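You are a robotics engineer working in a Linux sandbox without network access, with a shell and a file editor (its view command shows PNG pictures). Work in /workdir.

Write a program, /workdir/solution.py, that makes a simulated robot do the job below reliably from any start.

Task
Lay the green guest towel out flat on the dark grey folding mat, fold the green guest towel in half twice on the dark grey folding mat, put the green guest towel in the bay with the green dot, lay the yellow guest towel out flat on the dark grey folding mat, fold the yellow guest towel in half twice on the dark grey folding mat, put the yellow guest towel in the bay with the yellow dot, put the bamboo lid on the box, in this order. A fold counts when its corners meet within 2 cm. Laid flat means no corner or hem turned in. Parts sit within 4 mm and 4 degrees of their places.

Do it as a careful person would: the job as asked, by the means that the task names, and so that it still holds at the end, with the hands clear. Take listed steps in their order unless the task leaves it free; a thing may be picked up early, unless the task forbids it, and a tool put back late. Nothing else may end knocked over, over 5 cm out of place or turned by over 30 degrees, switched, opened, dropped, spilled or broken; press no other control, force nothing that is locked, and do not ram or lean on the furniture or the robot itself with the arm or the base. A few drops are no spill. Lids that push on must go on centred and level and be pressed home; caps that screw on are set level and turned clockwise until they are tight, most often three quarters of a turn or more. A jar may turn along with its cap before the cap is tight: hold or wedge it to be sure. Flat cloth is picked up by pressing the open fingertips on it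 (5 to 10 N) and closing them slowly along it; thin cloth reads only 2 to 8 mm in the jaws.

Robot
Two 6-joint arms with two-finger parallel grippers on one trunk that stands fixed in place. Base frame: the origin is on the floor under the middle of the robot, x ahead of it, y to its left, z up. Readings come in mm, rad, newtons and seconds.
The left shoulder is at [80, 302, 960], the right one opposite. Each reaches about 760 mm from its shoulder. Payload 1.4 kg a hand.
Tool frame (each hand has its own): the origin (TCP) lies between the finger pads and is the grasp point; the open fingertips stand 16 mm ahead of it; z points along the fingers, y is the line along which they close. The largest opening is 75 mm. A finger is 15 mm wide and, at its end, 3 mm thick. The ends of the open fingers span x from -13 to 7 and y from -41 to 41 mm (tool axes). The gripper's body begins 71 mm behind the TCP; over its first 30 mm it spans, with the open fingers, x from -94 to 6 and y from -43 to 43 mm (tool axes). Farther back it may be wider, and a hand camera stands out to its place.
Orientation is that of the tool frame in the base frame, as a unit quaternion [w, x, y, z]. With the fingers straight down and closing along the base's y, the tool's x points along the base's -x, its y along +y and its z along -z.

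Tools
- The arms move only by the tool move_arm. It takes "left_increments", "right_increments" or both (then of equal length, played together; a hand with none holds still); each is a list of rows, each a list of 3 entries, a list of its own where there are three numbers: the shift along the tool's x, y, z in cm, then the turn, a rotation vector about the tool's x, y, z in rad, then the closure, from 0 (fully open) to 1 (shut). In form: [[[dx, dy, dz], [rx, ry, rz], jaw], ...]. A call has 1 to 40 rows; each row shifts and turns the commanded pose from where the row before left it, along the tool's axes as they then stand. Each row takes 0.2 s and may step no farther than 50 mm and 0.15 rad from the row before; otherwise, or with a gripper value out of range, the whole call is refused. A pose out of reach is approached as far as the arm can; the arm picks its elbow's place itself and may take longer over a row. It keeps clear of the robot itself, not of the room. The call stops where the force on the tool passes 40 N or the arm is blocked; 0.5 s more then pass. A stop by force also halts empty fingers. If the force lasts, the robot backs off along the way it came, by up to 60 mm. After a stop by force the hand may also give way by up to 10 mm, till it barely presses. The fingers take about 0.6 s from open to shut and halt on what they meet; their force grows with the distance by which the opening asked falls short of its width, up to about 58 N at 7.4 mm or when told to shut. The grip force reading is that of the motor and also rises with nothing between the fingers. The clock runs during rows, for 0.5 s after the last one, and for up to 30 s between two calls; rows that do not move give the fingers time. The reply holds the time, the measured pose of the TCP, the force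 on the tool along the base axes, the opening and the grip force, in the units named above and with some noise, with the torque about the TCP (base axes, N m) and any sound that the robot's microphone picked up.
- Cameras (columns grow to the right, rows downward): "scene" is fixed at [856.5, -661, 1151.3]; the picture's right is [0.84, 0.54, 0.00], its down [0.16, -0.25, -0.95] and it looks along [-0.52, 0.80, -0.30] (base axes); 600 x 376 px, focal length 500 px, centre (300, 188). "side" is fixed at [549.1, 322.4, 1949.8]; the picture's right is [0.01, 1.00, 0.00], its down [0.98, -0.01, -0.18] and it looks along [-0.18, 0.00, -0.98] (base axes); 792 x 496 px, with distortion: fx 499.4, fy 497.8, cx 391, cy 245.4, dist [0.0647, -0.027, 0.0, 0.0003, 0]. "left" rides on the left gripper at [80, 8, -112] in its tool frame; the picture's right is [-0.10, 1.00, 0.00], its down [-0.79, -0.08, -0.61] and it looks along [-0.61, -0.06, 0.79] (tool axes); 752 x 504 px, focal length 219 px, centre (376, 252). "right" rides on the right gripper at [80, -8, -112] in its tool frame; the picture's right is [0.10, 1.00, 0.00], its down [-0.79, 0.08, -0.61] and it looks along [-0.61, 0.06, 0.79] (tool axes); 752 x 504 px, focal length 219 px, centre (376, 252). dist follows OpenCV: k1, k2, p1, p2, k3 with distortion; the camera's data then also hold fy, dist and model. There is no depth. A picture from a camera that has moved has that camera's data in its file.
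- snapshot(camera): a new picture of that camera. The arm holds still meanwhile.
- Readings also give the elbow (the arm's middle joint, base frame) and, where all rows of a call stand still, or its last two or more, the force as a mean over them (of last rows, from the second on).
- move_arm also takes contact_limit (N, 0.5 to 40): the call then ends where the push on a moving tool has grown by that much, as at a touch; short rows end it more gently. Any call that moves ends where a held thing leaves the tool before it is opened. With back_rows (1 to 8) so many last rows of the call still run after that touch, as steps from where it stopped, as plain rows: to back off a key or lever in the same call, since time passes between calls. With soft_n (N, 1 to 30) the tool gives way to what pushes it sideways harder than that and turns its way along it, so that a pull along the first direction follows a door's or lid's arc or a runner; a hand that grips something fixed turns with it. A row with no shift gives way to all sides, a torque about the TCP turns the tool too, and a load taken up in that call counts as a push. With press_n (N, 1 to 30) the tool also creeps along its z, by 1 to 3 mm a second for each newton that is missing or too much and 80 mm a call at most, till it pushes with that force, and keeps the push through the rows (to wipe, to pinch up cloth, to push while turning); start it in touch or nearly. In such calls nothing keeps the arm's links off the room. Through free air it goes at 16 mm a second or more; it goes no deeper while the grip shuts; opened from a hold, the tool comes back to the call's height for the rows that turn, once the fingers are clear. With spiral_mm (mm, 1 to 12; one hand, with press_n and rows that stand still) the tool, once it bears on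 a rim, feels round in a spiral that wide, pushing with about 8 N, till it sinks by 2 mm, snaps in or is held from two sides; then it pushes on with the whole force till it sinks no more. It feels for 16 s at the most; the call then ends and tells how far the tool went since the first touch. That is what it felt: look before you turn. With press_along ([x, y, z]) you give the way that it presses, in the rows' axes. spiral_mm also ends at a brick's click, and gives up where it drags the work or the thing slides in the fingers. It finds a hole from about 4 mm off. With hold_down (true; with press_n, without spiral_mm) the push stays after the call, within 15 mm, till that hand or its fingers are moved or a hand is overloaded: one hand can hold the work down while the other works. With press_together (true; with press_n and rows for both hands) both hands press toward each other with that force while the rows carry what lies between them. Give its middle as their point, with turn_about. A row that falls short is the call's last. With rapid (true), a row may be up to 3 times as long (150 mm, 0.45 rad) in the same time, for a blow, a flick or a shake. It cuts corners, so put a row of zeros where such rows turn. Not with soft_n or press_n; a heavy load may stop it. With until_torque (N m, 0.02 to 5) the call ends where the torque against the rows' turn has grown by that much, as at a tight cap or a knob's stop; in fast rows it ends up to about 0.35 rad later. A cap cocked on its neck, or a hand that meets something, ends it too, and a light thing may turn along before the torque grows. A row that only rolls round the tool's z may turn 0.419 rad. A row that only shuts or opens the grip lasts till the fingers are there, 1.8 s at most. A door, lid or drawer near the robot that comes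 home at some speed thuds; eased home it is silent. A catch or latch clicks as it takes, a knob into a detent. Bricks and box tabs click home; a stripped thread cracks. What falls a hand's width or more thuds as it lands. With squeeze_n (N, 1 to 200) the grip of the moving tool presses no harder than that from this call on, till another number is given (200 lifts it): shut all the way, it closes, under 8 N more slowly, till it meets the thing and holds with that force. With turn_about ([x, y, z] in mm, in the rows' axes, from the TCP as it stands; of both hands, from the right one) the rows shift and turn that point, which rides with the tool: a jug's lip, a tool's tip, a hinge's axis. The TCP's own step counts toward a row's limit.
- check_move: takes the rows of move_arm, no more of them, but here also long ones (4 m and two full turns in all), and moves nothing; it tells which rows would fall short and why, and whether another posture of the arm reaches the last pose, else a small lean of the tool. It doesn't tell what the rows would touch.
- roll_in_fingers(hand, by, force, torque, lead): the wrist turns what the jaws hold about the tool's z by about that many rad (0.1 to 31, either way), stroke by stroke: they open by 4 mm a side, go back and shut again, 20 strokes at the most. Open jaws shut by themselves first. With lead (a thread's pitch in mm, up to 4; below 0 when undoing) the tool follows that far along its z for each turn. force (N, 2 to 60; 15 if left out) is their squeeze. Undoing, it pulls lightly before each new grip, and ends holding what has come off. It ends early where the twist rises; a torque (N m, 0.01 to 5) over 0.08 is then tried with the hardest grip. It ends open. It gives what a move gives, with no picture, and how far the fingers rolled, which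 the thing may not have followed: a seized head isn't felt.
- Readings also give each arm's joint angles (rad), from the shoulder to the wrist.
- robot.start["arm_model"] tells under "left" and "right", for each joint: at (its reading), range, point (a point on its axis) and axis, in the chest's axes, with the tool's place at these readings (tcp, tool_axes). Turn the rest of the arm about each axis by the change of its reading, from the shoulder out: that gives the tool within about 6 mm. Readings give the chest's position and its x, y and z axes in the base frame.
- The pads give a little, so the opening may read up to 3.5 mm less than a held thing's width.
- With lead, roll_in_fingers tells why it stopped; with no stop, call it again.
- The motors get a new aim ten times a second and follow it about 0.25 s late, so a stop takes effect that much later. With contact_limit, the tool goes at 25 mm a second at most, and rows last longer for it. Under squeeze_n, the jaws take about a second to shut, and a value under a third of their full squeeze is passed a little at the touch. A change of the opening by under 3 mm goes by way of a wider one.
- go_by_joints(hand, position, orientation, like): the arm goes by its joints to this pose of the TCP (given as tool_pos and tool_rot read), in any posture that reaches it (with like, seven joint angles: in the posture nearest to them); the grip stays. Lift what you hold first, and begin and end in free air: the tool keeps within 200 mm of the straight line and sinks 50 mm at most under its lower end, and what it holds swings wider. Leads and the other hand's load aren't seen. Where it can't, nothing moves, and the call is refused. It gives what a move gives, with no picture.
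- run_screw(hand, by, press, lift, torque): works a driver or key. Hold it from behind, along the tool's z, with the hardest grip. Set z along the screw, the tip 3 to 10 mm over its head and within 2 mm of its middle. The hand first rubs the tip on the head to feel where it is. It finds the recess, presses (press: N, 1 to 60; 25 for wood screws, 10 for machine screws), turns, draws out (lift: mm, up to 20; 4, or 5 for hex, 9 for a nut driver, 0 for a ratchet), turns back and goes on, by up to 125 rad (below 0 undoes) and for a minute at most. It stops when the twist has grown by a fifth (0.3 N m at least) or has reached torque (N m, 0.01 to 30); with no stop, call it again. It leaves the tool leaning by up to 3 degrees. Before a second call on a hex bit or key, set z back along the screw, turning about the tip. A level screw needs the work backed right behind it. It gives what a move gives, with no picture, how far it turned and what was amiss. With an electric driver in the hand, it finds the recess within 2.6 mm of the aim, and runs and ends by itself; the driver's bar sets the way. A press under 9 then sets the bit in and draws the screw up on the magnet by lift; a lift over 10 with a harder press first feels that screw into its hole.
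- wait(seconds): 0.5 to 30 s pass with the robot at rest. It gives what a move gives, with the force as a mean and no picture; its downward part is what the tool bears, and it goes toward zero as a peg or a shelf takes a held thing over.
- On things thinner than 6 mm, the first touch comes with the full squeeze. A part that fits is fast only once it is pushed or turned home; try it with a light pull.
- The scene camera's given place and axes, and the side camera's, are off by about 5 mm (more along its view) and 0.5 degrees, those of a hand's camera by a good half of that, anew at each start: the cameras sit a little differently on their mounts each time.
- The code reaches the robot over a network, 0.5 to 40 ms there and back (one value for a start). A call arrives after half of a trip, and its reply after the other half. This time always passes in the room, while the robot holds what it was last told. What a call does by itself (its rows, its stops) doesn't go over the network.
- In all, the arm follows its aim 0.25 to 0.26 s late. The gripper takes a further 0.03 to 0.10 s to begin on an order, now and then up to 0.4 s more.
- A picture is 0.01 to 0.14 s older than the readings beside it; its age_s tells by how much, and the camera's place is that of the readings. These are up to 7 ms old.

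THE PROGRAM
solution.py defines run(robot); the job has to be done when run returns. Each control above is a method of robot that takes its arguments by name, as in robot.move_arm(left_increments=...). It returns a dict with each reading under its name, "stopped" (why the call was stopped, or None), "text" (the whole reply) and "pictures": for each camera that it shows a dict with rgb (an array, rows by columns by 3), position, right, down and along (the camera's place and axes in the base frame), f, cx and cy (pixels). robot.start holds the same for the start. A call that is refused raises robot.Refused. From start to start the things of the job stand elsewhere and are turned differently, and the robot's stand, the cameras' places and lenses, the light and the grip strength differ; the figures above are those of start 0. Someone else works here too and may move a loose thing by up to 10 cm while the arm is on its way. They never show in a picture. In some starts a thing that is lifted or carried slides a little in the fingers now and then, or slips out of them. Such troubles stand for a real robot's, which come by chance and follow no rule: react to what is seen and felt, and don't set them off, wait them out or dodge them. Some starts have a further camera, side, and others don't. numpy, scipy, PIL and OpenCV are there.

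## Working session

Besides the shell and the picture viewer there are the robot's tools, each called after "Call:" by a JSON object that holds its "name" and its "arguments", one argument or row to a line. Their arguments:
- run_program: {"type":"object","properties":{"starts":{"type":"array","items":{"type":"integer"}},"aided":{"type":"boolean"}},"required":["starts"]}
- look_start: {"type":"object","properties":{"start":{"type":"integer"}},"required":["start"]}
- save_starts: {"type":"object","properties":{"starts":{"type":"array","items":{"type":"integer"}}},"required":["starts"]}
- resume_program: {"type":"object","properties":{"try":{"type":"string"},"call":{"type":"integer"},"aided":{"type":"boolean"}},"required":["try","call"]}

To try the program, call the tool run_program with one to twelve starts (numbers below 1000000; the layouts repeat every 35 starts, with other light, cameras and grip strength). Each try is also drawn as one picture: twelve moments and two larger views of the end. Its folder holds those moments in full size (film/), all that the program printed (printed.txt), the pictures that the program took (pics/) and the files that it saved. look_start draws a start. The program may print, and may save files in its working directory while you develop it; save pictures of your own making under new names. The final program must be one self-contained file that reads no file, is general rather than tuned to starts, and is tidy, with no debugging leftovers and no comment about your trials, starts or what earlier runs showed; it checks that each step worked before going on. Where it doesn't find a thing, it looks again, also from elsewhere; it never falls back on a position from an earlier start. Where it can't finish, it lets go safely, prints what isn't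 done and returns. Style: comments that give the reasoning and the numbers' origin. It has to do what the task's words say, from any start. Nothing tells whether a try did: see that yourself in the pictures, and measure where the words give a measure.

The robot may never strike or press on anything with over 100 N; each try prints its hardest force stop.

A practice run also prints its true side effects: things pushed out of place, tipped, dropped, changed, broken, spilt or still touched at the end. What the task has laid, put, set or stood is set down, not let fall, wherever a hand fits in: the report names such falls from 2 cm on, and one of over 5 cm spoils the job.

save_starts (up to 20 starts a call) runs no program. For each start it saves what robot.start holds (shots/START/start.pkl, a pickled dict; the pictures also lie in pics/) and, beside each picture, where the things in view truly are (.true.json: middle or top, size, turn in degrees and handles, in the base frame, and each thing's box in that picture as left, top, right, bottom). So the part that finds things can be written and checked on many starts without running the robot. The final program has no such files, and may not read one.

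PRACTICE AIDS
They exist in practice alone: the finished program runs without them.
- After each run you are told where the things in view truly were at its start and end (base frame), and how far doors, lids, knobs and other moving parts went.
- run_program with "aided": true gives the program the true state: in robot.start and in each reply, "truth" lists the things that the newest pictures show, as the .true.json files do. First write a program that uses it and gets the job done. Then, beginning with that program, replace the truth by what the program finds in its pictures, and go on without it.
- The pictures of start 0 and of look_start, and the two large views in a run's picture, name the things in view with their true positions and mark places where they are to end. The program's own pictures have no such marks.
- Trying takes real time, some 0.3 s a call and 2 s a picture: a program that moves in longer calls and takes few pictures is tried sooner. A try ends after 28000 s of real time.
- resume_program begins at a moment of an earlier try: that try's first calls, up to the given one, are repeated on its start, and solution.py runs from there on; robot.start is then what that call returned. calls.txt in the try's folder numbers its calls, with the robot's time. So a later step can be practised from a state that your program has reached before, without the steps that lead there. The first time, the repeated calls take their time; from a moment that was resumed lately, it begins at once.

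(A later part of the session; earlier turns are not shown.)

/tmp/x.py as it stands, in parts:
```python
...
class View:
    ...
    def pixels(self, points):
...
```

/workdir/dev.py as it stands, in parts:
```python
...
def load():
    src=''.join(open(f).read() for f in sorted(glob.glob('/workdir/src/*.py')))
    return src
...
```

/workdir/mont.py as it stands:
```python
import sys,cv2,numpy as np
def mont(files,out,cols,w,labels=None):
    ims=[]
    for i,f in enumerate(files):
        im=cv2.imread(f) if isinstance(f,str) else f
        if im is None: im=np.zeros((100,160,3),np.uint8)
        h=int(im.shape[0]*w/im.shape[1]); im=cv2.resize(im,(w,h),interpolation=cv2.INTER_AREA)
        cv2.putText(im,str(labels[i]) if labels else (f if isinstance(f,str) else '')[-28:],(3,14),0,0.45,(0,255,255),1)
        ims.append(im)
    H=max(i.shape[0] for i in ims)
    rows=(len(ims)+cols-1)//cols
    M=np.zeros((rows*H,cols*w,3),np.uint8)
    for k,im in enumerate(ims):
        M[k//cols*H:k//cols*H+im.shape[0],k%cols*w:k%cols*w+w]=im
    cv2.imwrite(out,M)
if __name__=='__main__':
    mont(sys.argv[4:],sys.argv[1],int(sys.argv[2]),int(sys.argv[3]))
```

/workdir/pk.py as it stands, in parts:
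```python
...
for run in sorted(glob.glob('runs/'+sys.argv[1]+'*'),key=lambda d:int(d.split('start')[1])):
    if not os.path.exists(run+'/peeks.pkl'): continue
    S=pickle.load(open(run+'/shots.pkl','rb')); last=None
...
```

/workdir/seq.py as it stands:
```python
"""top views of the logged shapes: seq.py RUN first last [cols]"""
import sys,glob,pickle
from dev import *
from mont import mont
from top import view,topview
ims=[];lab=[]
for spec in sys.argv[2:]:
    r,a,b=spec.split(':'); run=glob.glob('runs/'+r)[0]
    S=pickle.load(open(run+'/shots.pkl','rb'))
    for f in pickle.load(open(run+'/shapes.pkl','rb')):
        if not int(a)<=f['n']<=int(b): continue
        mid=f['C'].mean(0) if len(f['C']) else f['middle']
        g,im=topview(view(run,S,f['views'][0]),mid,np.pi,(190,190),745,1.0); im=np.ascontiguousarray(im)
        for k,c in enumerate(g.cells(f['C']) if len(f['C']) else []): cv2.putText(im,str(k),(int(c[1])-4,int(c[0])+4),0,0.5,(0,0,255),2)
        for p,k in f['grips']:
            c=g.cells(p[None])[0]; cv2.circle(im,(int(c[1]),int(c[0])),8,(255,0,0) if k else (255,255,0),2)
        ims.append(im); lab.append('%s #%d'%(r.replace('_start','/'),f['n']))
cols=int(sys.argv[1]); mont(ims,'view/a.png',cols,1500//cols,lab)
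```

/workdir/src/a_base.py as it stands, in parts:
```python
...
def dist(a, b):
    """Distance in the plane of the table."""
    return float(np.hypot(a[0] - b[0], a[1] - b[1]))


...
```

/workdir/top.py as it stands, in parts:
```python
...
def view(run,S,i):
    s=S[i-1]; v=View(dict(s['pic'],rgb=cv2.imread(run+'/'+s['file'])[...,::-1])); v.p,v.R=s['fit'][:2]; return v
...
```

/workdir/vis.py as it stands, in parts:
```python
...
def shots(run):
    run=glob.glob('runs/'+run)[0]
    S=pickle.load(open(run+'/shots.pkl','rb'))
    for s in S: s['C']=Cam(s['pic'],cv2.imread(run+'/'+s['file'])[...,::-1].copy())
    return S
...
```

View /workdir/view/a.png

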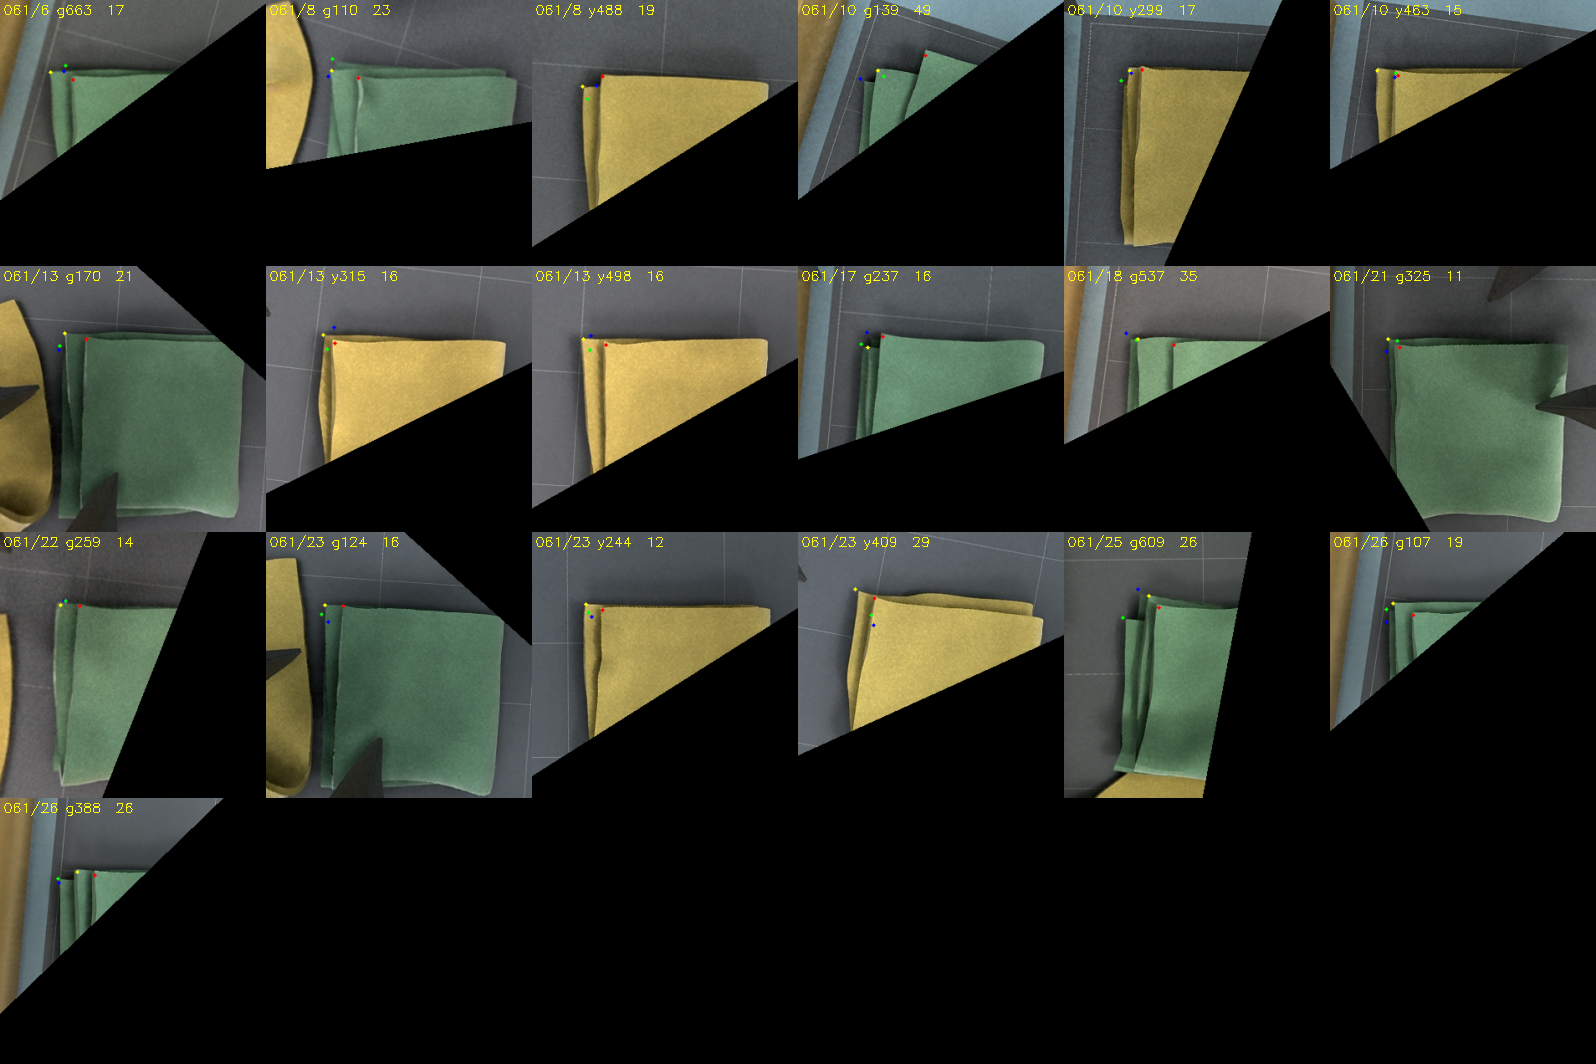

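```bash
cd /workdir; cat > f2v.py <<'EOF'
"""pictures round each second fold: f2v.py RUN start:k ..."""
import sys,glob,pickle,re
from dev import *
from mont import mont
ims=[];lab=[]
for spec in sys.argv[2:]:
    st,k=spec.split(':'); run='runs/%s_start%s'%(sys.argv[1],st); S=pickle.load(open(run+'/shots.pkl','rb'))
    f=[f for f in pickle.load(open(run+'/folds.pkl','rb')) if f['k']==1][int(k)]
    i=f['views'][-1]
    for j in (i,i+1,i+2,i+3,i+4):
        im=cv2.imread(run+'/'+S[j-1]['file']); ims.append(np.clip(im[:340,130:620]*1.5,0,255).astype(np.uint8)); lab.append(spec+' '+S[j-1]['file'][:-4])
mont(ims,'view/a.png',5,310,lab)
EOF
python f2v.py 061 4:0 6:0 6:1 18:0 18:1 10:0; grep -h -A8 VARIANT runs/061_start{4,18}/log.txt | cut -c1-220 | head -50
```

```text
[1033/369.8] VARIANT high
[1060/380.5]    pinch 56.0 ('r', 5.5, 31.6)
[1077/384.4]    top      tip [21, -33, 68] lean 0.49 e [109, 111, -3, -10] n [35, 32, 20, 18] z [4, 9, 100, 93] seen-true [2.0, -1.0] seen-end [65.0, 37.0]
[1094/387.9]    end right way 1 flap 36.61 moved 192.29 z 30.86
[1113/395.1]    trouble the towel has no four straight sides
[1115/397.7]    work [-40.0, 105.0]
[1121/400.0] ROOM #329 yellow area 0.85 depth 239.69
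[1155/413.2] ROOM #340 yellow area 0.79 depth 172.5
[1193/427.9] ROOM #352 yellow area 0.78 depth 112.5
--
[628/209.8] VARIANT high
[670/228.2]    pinch 56.0 ('r', 3.2, 51.6)
[686/232.1]    top      tip [29, -26, 77] lean 0.54 e [84, 80, -3, -167] n [34, 35, 22, 23] z [3, 13, 105, 15] seen-true [-2.0, 3.0] seen-end [37.0, 47.0]
[708/239.0]    end right way 1 flap 33.46 moved 202.07 z 30.37
[724/246.2]    trouble the towel has no four straight sides
[727/248.9]    work [-40.0, 105.0]
[737/253.5] ROOM #206 yellow area 0.49 depth 19.86
[764/267.8] ROOM #221 yellow area 0.47 depth 3.36
[770/270.8] SHAPE 7 #225 green area 0.38 whole open 0.34 top 773 at [9, 20]
--
[1188/414.8] VARIANT low
[1217/427.1]    pinch 56.0 ('r', 2.4, 50.5)
[1227/429.7]    top      tip [-3, -32, 81] lean 0.38 e [124, 120, 5, -131] n [40, 31, 19, 38] z [4, 13, 112, 7] seen-true [2.0, -1.0] seen-end [55.0, 39.0]
[1250/436.4]    end right way 1 flap 35.58 moved 194.4 z 25.25
[1278/448.1]    trouble the towel has no four straight sides
[1281/450.6]    work [-40.0, 105.0]
[1290/454.9] ROOM #356 yellow area 0.59 depth 22.5
[1313/468.3] ROOM #370 yellow area 0.54 depth 0.0
[1319/471.1] SHAPE 11 #374 green area 0.40 whole open 0.39 top 773 at [7, 25]
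--
[1723/631.3] VARIANT high
[1773/647.2]    pinch 56.0 ('r', 4.0, 50.3)
[1789/651.0]    top      tip [27, -32, 70] lean 0.51 e [101, 93, 1, -16] n [36, 32, 11, 20] z [3, 10, 107, 91] seen-true [3.0, -1.0] seen-end [57.0, 40.0]
[1809/656.0]    end right way 1 flap 34.91 moved 196.11 z 31.18
[1827/662.7] FOLD2 #528 green size [141.0, 141.8] filled 0.99 area 0.318 yaw 7
[1827/662.7]    strip: L2-L1 [0, -8] L3-L4 [0, 1]
[1827/662.7]    F2       e [4, -4, -5, -30] n [3, -3, -2, -6] z [3, 9, 14, 24] XY 35 top 36
[1852/677.7] BOX #541 score 1.02 doubt 0.75 moved [0.5, 0.1] est-true [0.0, 2.1]
[1854/677.7]    trouble no hand reaches both the folded towel and its bay
```

View /workdir/view/a.png

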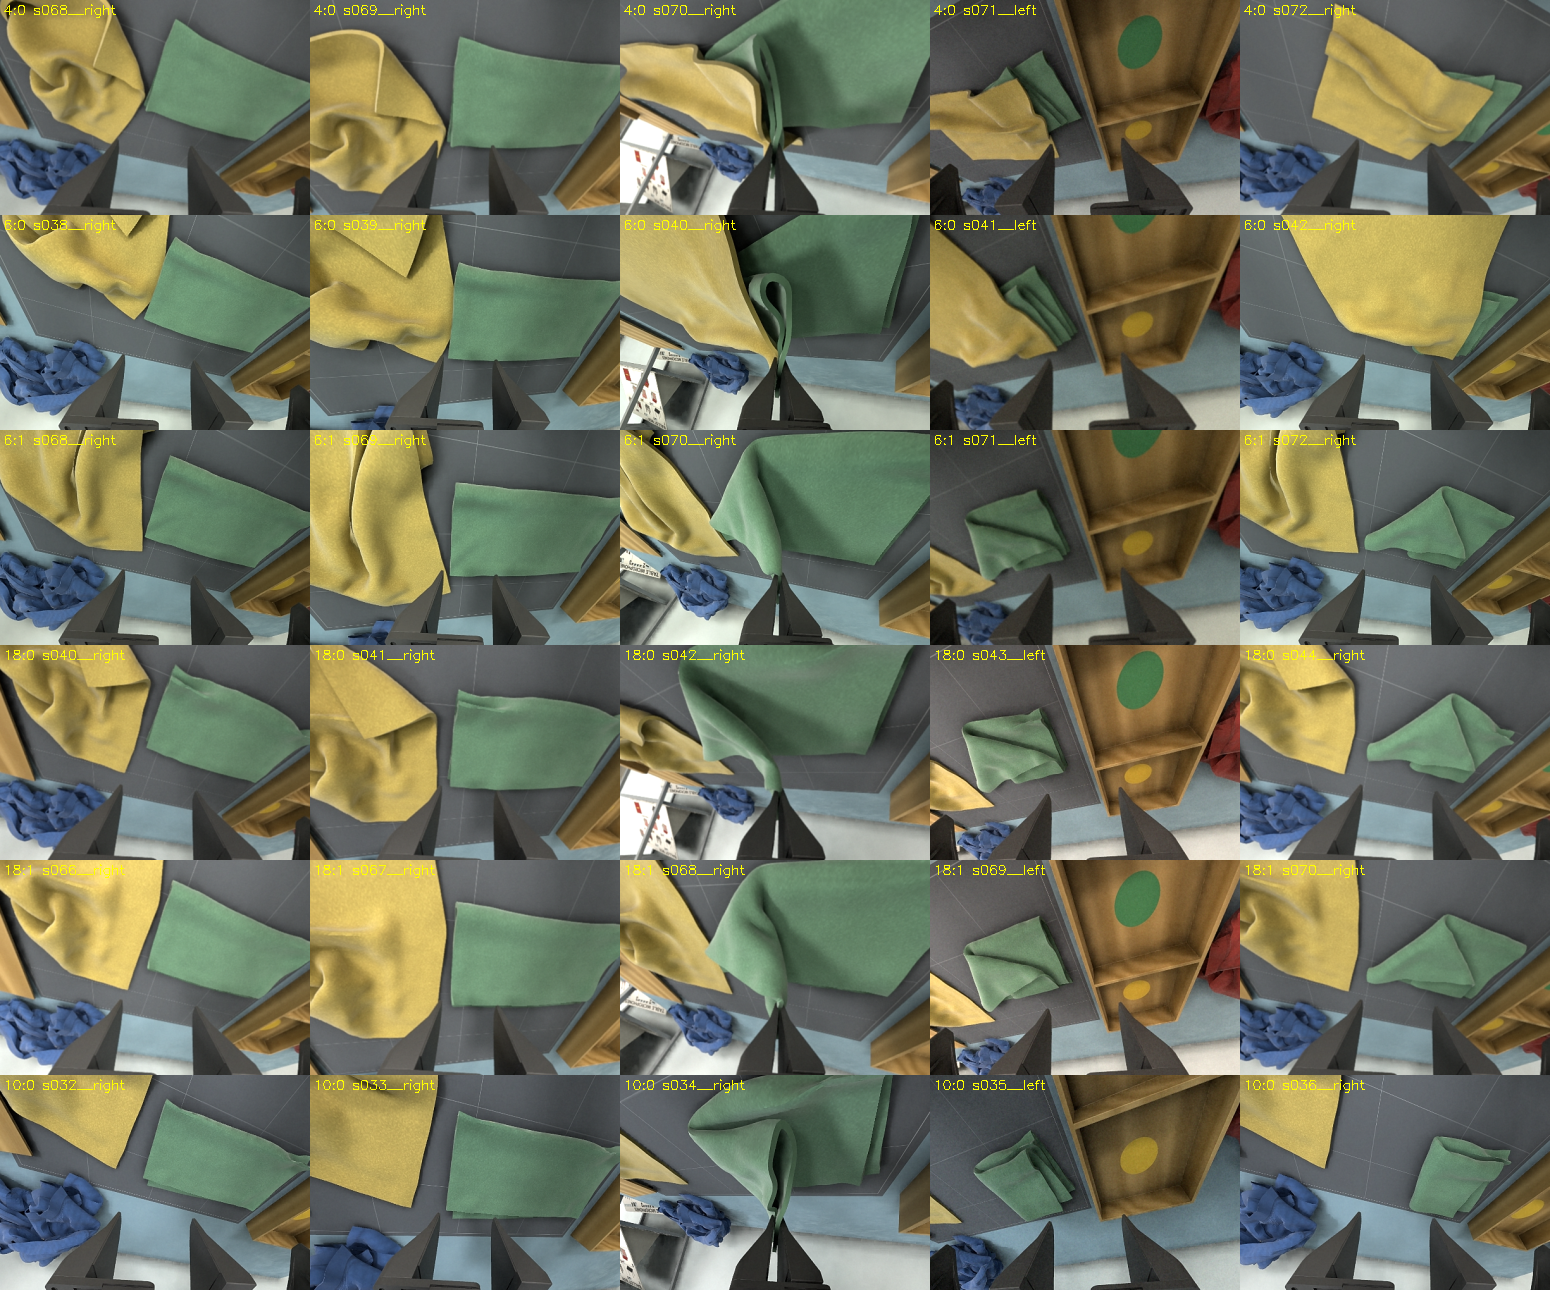

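```bash
cd /workdir; cat > pk2.py <<'EOF'
"""raw pictures in the bay, and the one over the bay"""
import sys,glob,pickle
from dev import *
from mont import mont
from top import view,topview
ims=[];lab=[]
for run in sorted(glob.glob('runs/'+sys.argv[1]+'*'),key=lambda d:int(d.split('start')[1])):
    if not os.path.exists(run+'/peeks.pkl'): continue
    S=pickle.load(open(run+'/shots.pkl','rb'))
    for f in pickle.load(open(run+'/peeks.pkl','rb')):
        if f['floor']==TABLE or not f['views']: continue
        N,E=f['N'],f['E']; C=f['C']
        for i in (f['views'][0]-1,f['views'][-1]):
            v=view(run,S,i); im=np.clip(cv2.imread(run+'/'+S[i-1]['file'])*1.6,0,255).astype(np.uint8)
            if i==f['views'][-1]:
                for k,c in enumerate(v.pixels(C)): cv2.circle(im,(int(c[0]),int(c[1])),1,((255,0,0),(0,255,0),(0,255,255),(0,0,255))[k],-1)
                c=v.pixels(at(f['corner']-62*(N+E),765)).astype(int); y=np.clip(c[1]-130,0,240); x=np.clip(c[0]-150,0,450); im=im[y:y+260,x:x+300]
            else: im=im[:312,196:556]
            ims.append(im); lab.append(run[5:].replace('_start','/')+' %s%d  %d'%(f['colour'][0],f['call'],max(dist(a,b) for a in C for b in C)))
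mont(ims,'view/a.png',6,265,lab)
EOF
python pk2.py 061; grep -h "stow " runs/061_*/log.txt | cut -d']' -f2- 
```

```text
    stow left 0.77 [0.5, 0.2, -0.8] [0.1, -0.0, -1.0] [0.9, 0.3, 0.0]
    stow left 0.09 [0.0, 0.0, -1.0] [0.1, -0.0, -1.0] [1.0, 0.1, 0.0]
    stow left 0.12 [0.0, 0.0, -1.0] [0.1, -0.0, -1.0] [1.0, 0.1, 0.0]
    stow left 0.62 [0.3, -0.0, -1.0] [0.3, 0.0, -1.0] [1.0, -0.1, 0.0]
    stow left 0.26 [0.0, 0.0, -1.0] [0.2, 0.0, -1.0] [1.0, 0.1, 0.0]
    stow left 0.24 [0.0, 0.0, -1.0] [0.2, 0.0, -1.0] [1.0, 0.1, 0.0]
    stow left 0.08 [0.0, 0.0, -1.0] [0.1, 0.0, -1.0] [1.0, 0.0, 0.0]
    stow right 0.64 [0.0, 0.0, -1.0] [0.6, 0.0, -0.8] [1.0, -0.1, 0.0]
    stow left 0.62 [0.3, -0.0, -1.0] [0.3, 0.0, -1.0] [1.0, -0.1, 0.0]
    stow left 0.23 [0.0, 0.0, -1.0] [0.2, 0.0, -1.0] [1.0, -0.0, 0.0]
    stow left 0.28 [0.0, 0.0, -1.0] [0.2, 0.0, -1.0] [1.0, 0.2, 0.0]
    stow left 0.08 [0.0, 0.0, -1.0] [0.1, -0.0, -1.0] [1.0, -0.0, 0.0]
    stow left 0.11 [0.0, 0.0, -1.0] [0.1, 0.0, -1.0] [1.0, 0.1, 0.0]
    stow right 1.59 [0.4, 0.1, -0.9] [0.0, 0.7, -0.7] [0.3, -1.0, 0.0]
    stow left 0.69 [0.3, -0.1, -1.0] [0.3, -0.0, -1.0] [1.0, -0.3, 0.0]
    stow left 0.1 [0.0, 0.0, -1.0] [0.1, -0.0, -1.0] [1.0, 0.1, 0.0]
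```

View /workdir/view/a.png

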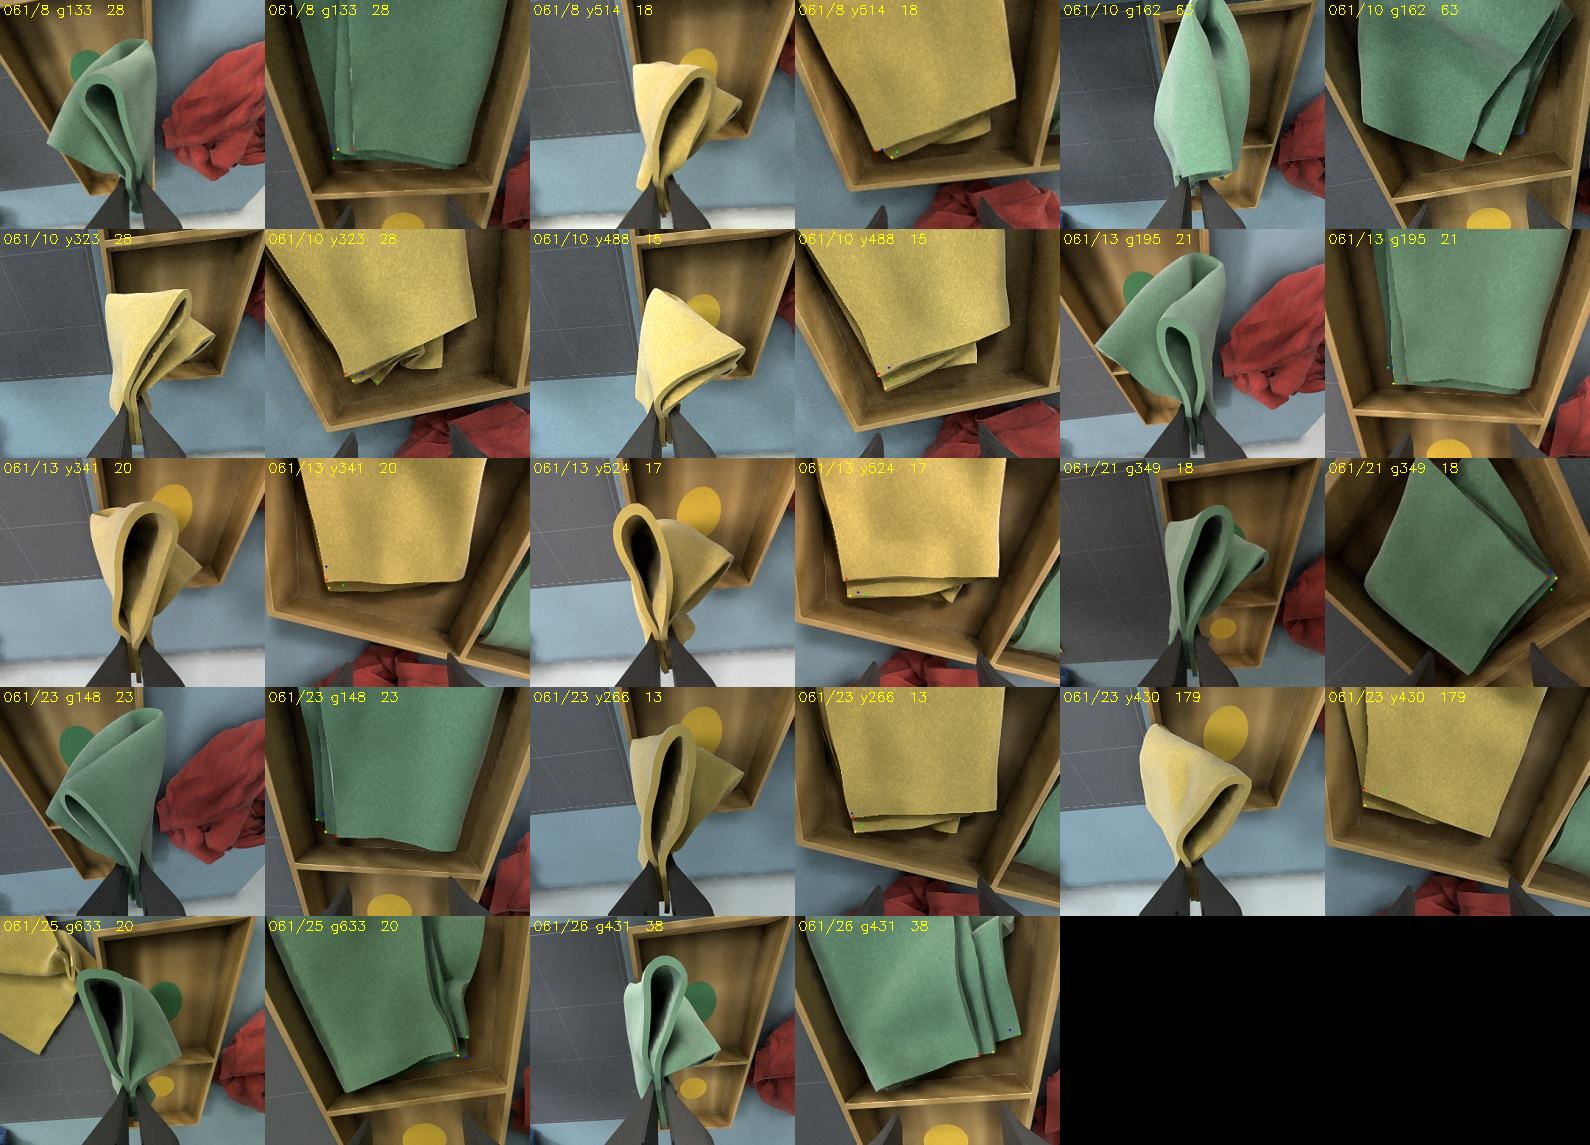

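```bash
cd /workdir; python seq.py 9 061_start25:1:27 061_start21:10:27
```

```text
(no output)
```

View /workdir/view/a.png

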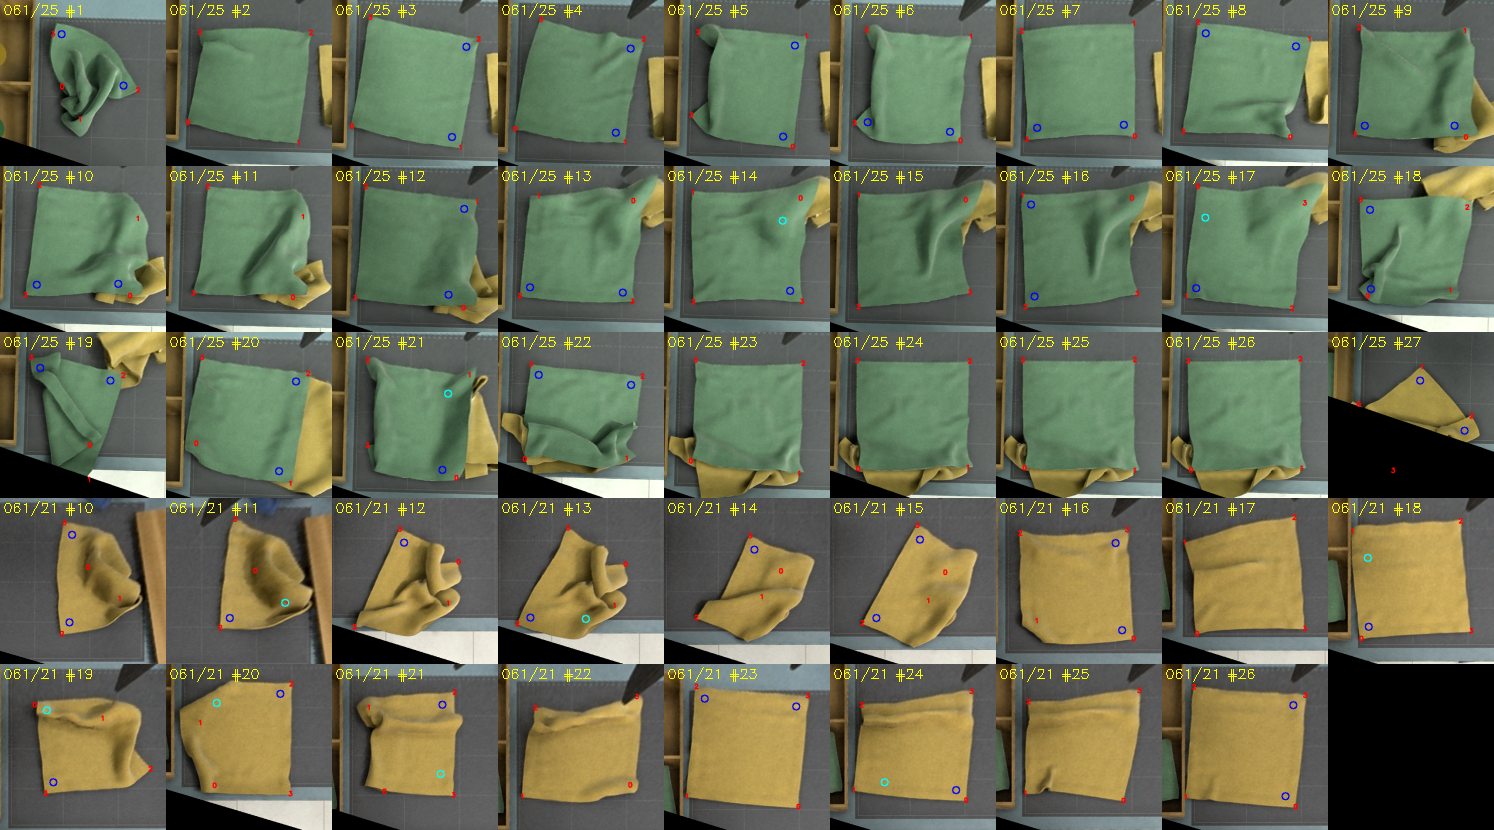

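```bash
cd /workdir; sed -n 3,95p runs/061_start25/log.txt | cut -d']' -f2- | cut -c1-190 | sed 's/  */ /g'
```

```text
 mat [-9.0, -3.0] -1.5 work [-30.0, 5.0] 0 towel box [-0.3, 1.6] 0.02 lid [0.3, 0.6] -0.21 fits [236, 228, 135, 130, 168, 196, 135, 129, 220, 207]
 work [-30.0, 105.0]
 ROOM #23 yellow area 0.46 depth 35.0
 ROOM #34 yellow area 0.47 depth 16.25
 ROOM #44 yellow area 0.46 depth 5.0
 SHAPE 1 #48 green area 0.47 whole open 0.43 top 794 at [80, 42]
 choice 0.45 c2:33 c3:20
 pinch ('l', 8.7, 9.3) ('r', 4.1, 40.8)
 taut 199.18 237.03 -1.0
 SHAPE 2 #68 green area 1.01 whole open 0.94 top 773 far-left-near-right [256, 210, 257, 254] diag 343 348 at [1, 2]
 SHAPE 3 #82 green area 1.07 PART open 1.0 top 750 at [18, 13]
 choice 0.63 c1:30 c2:32
 refused 9.4
 pinch ('l', 4.3, 53.0) ('r', 0.0, 40.6)
 trouble the towel is not in the fingers
 SHAPE 4 #101 green area 1.02 PART open 0.96 top 758 at [25, 10]
 choice 0.58 c1:30 c2:35
 pinch ('l', 4.3, 53.0) ('r', 3.1, 18.4)
 taut 206.56 235.51 -1.0
 SHAPE 5 #123 green area 0.91 whole open 0.85 top 775 at [8, 4]
 choice 0.39 c0:31 c1:32
 refused 13.14
 #131 L 5 [531, 36, 761] F [1.4, -1.2, 0.2] w 54.7 0.0 R 5 [326, 9, 752] F [0.0, -0.2, 1.1] w 55.3 0.1 stopped in row 4 (right hand): the force on the tool passed its limit at 40 N (the read
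 touch a move ended early: stopped in row 4 (right hand): the force on the tool passed its limit at 40 N (the readings are from after the stop); the commanded pose is now the measured one
 pinch ('l', 4.1, 52.7) ('r', 0.0, 40.7)
 trouble the towel is not in the fingers
 SHAPE 6 #143 green area 0.88 whole open 0.83 top 767 at [18, 1]
 choice 0.44 c3:30 c0:31
 pinch ('l', 4.2, 43.4) ('r', 2.4, 53.0)
 taut 218.8 255.08 1.0
 SHAPE 7 #168 green area 1.03 PART open 0.98 top 748 at [21, 19]
 choice 0.92 c3:36 c0:36
 pinch ('l', 4.1, 52.9) ('r', 4.8, 38.8)
 taut 190.92 216.63 1.0
 SHAPE 8 #187 green area 0.97 whole open 0.91 top 771 at [0, -13]
 choice 0.49 c1:34 c2:30
 pinch ('l', 7.8, 10.0) ('r', 4.3, 43.6)
 taut 203.29 238.21 -1.0
 SHAPE 9 #207 green area 0.95 whole open 0.91 top 777 at [8, -17]
 choice 0.81 c3:31 c0:36
 pinch ('l', 4.1, 52.6) ('r', 12.7, 49.8)
 taut 199.76 234.64 1.0
 SHAPE 10 #228 green area 0.91 whole open 0.86 top 787 at [0, -10]
 choice 0.54 c3:36 c0:38
 pinch ('l', 4.1, 53.0) ('r', 13.7, 50.5)
 taut 188.81 215.96 1.0
 SHAPE 11 #248 green area 0.87 whole open 0.83 top 790 far-left-near-right [196, 247, 226, 239] diag 312 330 at [7, -8]
 SHAPE 12 #262 green area 1.02 PART open 0.98 top 785 at [26, 26]
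 choice 0.85 c0:44 c1:31
 pinch ('l', 3.5, 35.5) ('r', 15.8, 41.9)
 taut 183.28 212.03 -1.0
 SHAPE 13 #281 green area 1.01 whole open 0.9 top 807 at [14, 0]
 choice 0.52 c2:30 c3:30
 pinch ('l', 4.1, 53.2) ('r', 4.3, 33.2)
 taut 206.64 234.31 1.0
 SHAPE 14 #302 green area 1.00 whole open 0.92 top 795 at [14, 4]
 choice 0.51 c3:36 h0:65
 #307 L 5 [511, 42, 780] F [1.9, -1.4, 2.4] w 55.2 0.0 R 5 [340, -20, 751] F [0.3, -0.3, -0.1] w 54.9 0.2 stopped in row 5 (right hand): the force on the tool passed its limit at 40 N (the r
 touch a move ended early: stopped in row 5 (right hand): the force on the tool passed its limit at 40 N (the readings are from after the stop); the commanded pose is now the measured one
 pinch ('l', 13.2, 48.6) ('r', 0.0, 41.2)
 trouble the towel is not in the fingers
 SHAPE 15 #323 green area 0.95 whole open 0.89 top 798 far-left-near-right [222, 263, 258, 241] diag 344 351 at [17, 11]
 trouble the left hand would hit something
 SHAPE 16 #335 green area 1.00 whole open 0.93 top 795 at [21, 11]
 choice 0.5 c1:29 c2:32
 refused 79.04
 refused 88.4
 refused 85.84
 refused 94.14
 refused 80.3
 refused 97.14
 pinch ('l', 4.3, 53.3) ('r', 3.9, 42.3)
 taut 207.05 235.5 1.0
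 SHAPE 17 #381 green area 1.07 whole open 0.96 top 793 at [5, 7]
 choice 0.88 c1:30 h0:73
 pinch ('l', 4.3, 50.0) ('r', 4.2, 47.5)
 taut 157.68 190.79 1.0
 SHAPE 18 #401 green area 0.89 whole open 0.8 top 780 at [-32, 6]
 choice 0.34 c3:31 c0:19
 refused 37.53
 refused 56.78
 refused 63.49
 pinch ('l', 4.2, 50.0) ('r', 7.8, 10.3)
 #423 L 23 [486, 222, 875] F [-5.3, 1.5, -0.7] w 4.2 50.0 R 23 [328, 147, 887] F [-2.8, -4.5, -1.9] w 7.6 9.5 left hand out of reach, approached as far as the arm can: row 8 (row 8: the arm 
 trouble a move ended early: out of reach
 #427 L 5 [512, 232, 870] F [-0.6, 0.2, -1.1] w 55.2 0.1 R 5 [303, 138, 864] F [-1.5, -2.8, -1.6] w 54.9 0.0 right hand out of reach, approached as far as the arm can: row 4 (row 4: the arm 
 SHAPE 19 #436 green area 0.62 whole open 0.59 top 771 at [-52, 33]
 choice 0.13 c2:30 c3:31
 refused 16.02
 pinch ('l', 6.6, 5.5) ('r', 7.3, 46.8)
 taut 203.41 226.71 -1.0
 SHAPE 20 #460 green area 0.99 PART open 0.95 top 760 at [24, 27]
 choice 0.89 c1:37 c2:32
```

```bash
cd /workdir; grep -h -E "passed its limit|blocked" runs/061_*/log.txt | grep '\] #' | cut -d']' -f2- | sed 's/(the read.*//; s/the force on the tool passed its limit//' | cut -c1-200; python - <<'EOF'
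import glob,re,pickle,cv2,numpy as np
from mont import mont
ims=[];lab=[]
for run in sorted(glob.glob('runs/061*')):
    S=pickle.load(open(run+'/shots.pkl','rb'))
    for l in open(run+'/log.txt'):
        m=re.match(r'\[\d+/([\d.]+)\].*clings to the (\w+)',l)
        if m:
            c=[s for s in S if s['r']['time']<=float(m[1])+0.05 and s['cam']==m[2]]
            for s in c[-2:]:
                ims.append(np.clip(cv2.imread(run+'/'+s['file'])[:400,130:620]*1.5,0,255).astype(np.uint8)); lab.append(run[14:]+' '+s['file'][:-4])
mont(ims,'view/a.png',8,200,lab)
EOF
```

```text
 #437 R 3 [445, -118, 762] F [-0.4, -0.5, 0.5] w 56.0 0.1 stopped in row 3 (right hand):  at 40 N 
 #293 R 3 [433, -127, 760] F [2.9, 1.1, 0.8] w 56.1 0.1 stopped in row 3 (right hand):  at 40 N 
 #553 L 8 [299, 152, 762] F [-8.7, 9.1, 29.4] w 27.5 0.1 R 8 [339, -10, 768] F [-1.6, -1.8, 10.9] w 26.8 0.1 stopped in row 3 (left hand):  at 40 N 
 #631 R 3 [443, -122, 761] F [3.0, 0.7, 1.7] w 56.1 0.0 stopped in row 3 (right hand):  at 40 N 
 #51 L 5 [507, 154, 763] F [1.5, -0.3, 0.1] w 54.9 0.0 R 5 [403, 33, 764] F [-0.6, -0.8, 0.3] w 54.9 0.0 stopped in row 4 (right hand):  at 40 N 
 #446 L 5 [537, 29, 758] F [1.7, -0.8, 0.8] w 54.7 0.1 R 5 [320, 22, 764] F [0.4, 0.5, -0.7] w 54.7 0.0 stopped in row 4 (right hand):  at 40 N 
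 #558 L 8 [275, 153, 747] F [-1.1, -0.3, -0.8] w 44.6 0.3 R 8 [227, -12, 764] F [0.2, 0.1, 0.7] w 44.8 0.1 stopped in row 1 (left hand):  at 40 N 
 #76 L 8 [418, -18, 756] F [-6.0, 5.4, 17.3] w 27.4 0.1 R 8 [476, -148, 766] F [-1.8, -0.4, 8.5] w 24.6 0.9 stopped in row 3 (left hand):  at 40 N 
 #376 L 8 [353, -217, 762] F [-2.4, 3.2, 10.9] w 0.0 0.1 R 8 [565, -236, 761] F [-1.7, -0.6, 9.8] w 4.2 40.5 stopped in row 6 (left hand):  at 40 N 
 #437 L 8 [271, 55, 756] F [-9.6, 10.4, 29.3] w 43.5 0.2 R 8 [277, -105, 764] F [-0.6, -0.8, 9.3] w 35.1 0.3 stopped in row 2 (left hand):  at 40 N 
 #134 L 8 [536, -104, 773] F [-2.4, 2.4, 10.3] w 44.6 0.0 R 8 [395, -137, 752] F [-12.4, -6.8, 28.0] w 49.5 0.1 stopped in row 1 (right hand):  at 40 N 
 #42 L 5 [576, 207, 767] F [2.0, -0.2, -0.5] w 55.4 0.1 R 5 [460, 64, 772] F [0.6, 0.6, -0.2] w 55.1 0.1 stopped in row 4 (right hand):  at 40 N 
 #102 L 3 [480, 205, 762] F [0.3, 0.9, 1.6] w 55.6 0.0 stopped in row 3 (left hand):  at 40 N 
 #131 L 5 [531, 36, 761] F [1.4, -1.2, 0.2] w 54.7 0.0 R 5 [326, 9, 752] F [0.0, -0.2, 1.1] w 55.3 0.1 stopped in row 4 (right hand):  at 40 N 
 #307 L 5 [511, 42, 780] F [1.9, -1.4, 2.4] w 55.2 0.0 R 5 [340, -20, 751] F [0.3, -0.3, -0.1] w 54.9 0.2 stopped in row 5 (right hand):  at 40 N 
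 #586 L 3 [455, -28, 763] F [0.9, -0.7, 0.5] w 55.9 0.1 stopped in row 3 (left hand):  at 40 N 
 #501 L 8 [370, 2, 767] F [-1.2, 0.2, 9.5] w 44.9 0.0 R 8 [307, -163, 762] F [-5.0, -3.4, 24.1] w 49.5 0.0 stopped in row 1 (right hand):  at 40 N 
 #518 L 8 [377, 5, 764] F [0.6, -0.0, 10.0] w 35.5 0.0 R 8 [311, -147, 763] F [-5.1, -3.8, 23.3] w 41.7 0.1 stopped in row 2 (right hand):  at 40 N 
 #55 L 8 [616, 83, 771] F [-0.5, -0.1, 9.7] w 24.7 0.1 R 8 [492, -56, 759] F [-6.7, -3.7, 17.0] w 26.8 0.0 stopped in row 3 (right hand):  at 40 N 
 #408 L 8 [439, -81, 773] F [0.1, 0.9, 0.9] w 35.1 0.1 R 8 [263, -118, 758] F [-1.8, -1.5, 2.0] w 41.3 0.1 stopped in row 2 (right hand):  at 40 N 
 #476 L 5 [384, 88, 763] F [0.5, 0.5, 0.0] w 54.9 0.1 R 5 [408, -112, 757] F [-0.8, 0.2, -0.2] w 55.2 0.1 stopped in row 4 (right hand):  at 40 N 
 #43 L 5 [527, 155, 765] F [-0.5, 0.4, 1.5] w 55.4 0.1 R 5 [382, 8, 760] F [0.3, 0.2, -0.5] w 55.2 0.0 stopped in row 4 (right hand):  at 40 N 
 #150 L 20 [330, -150, 883] F [1.8, -0.1, 0.3] w 6.2 32.4 R 20 [462, -206, 880] F [0.3, 0.1, 0.1] w 5.1 57.1 stopped in row 8 (left hand): the arm was blocked (arm near the other arm); the commanded p
```

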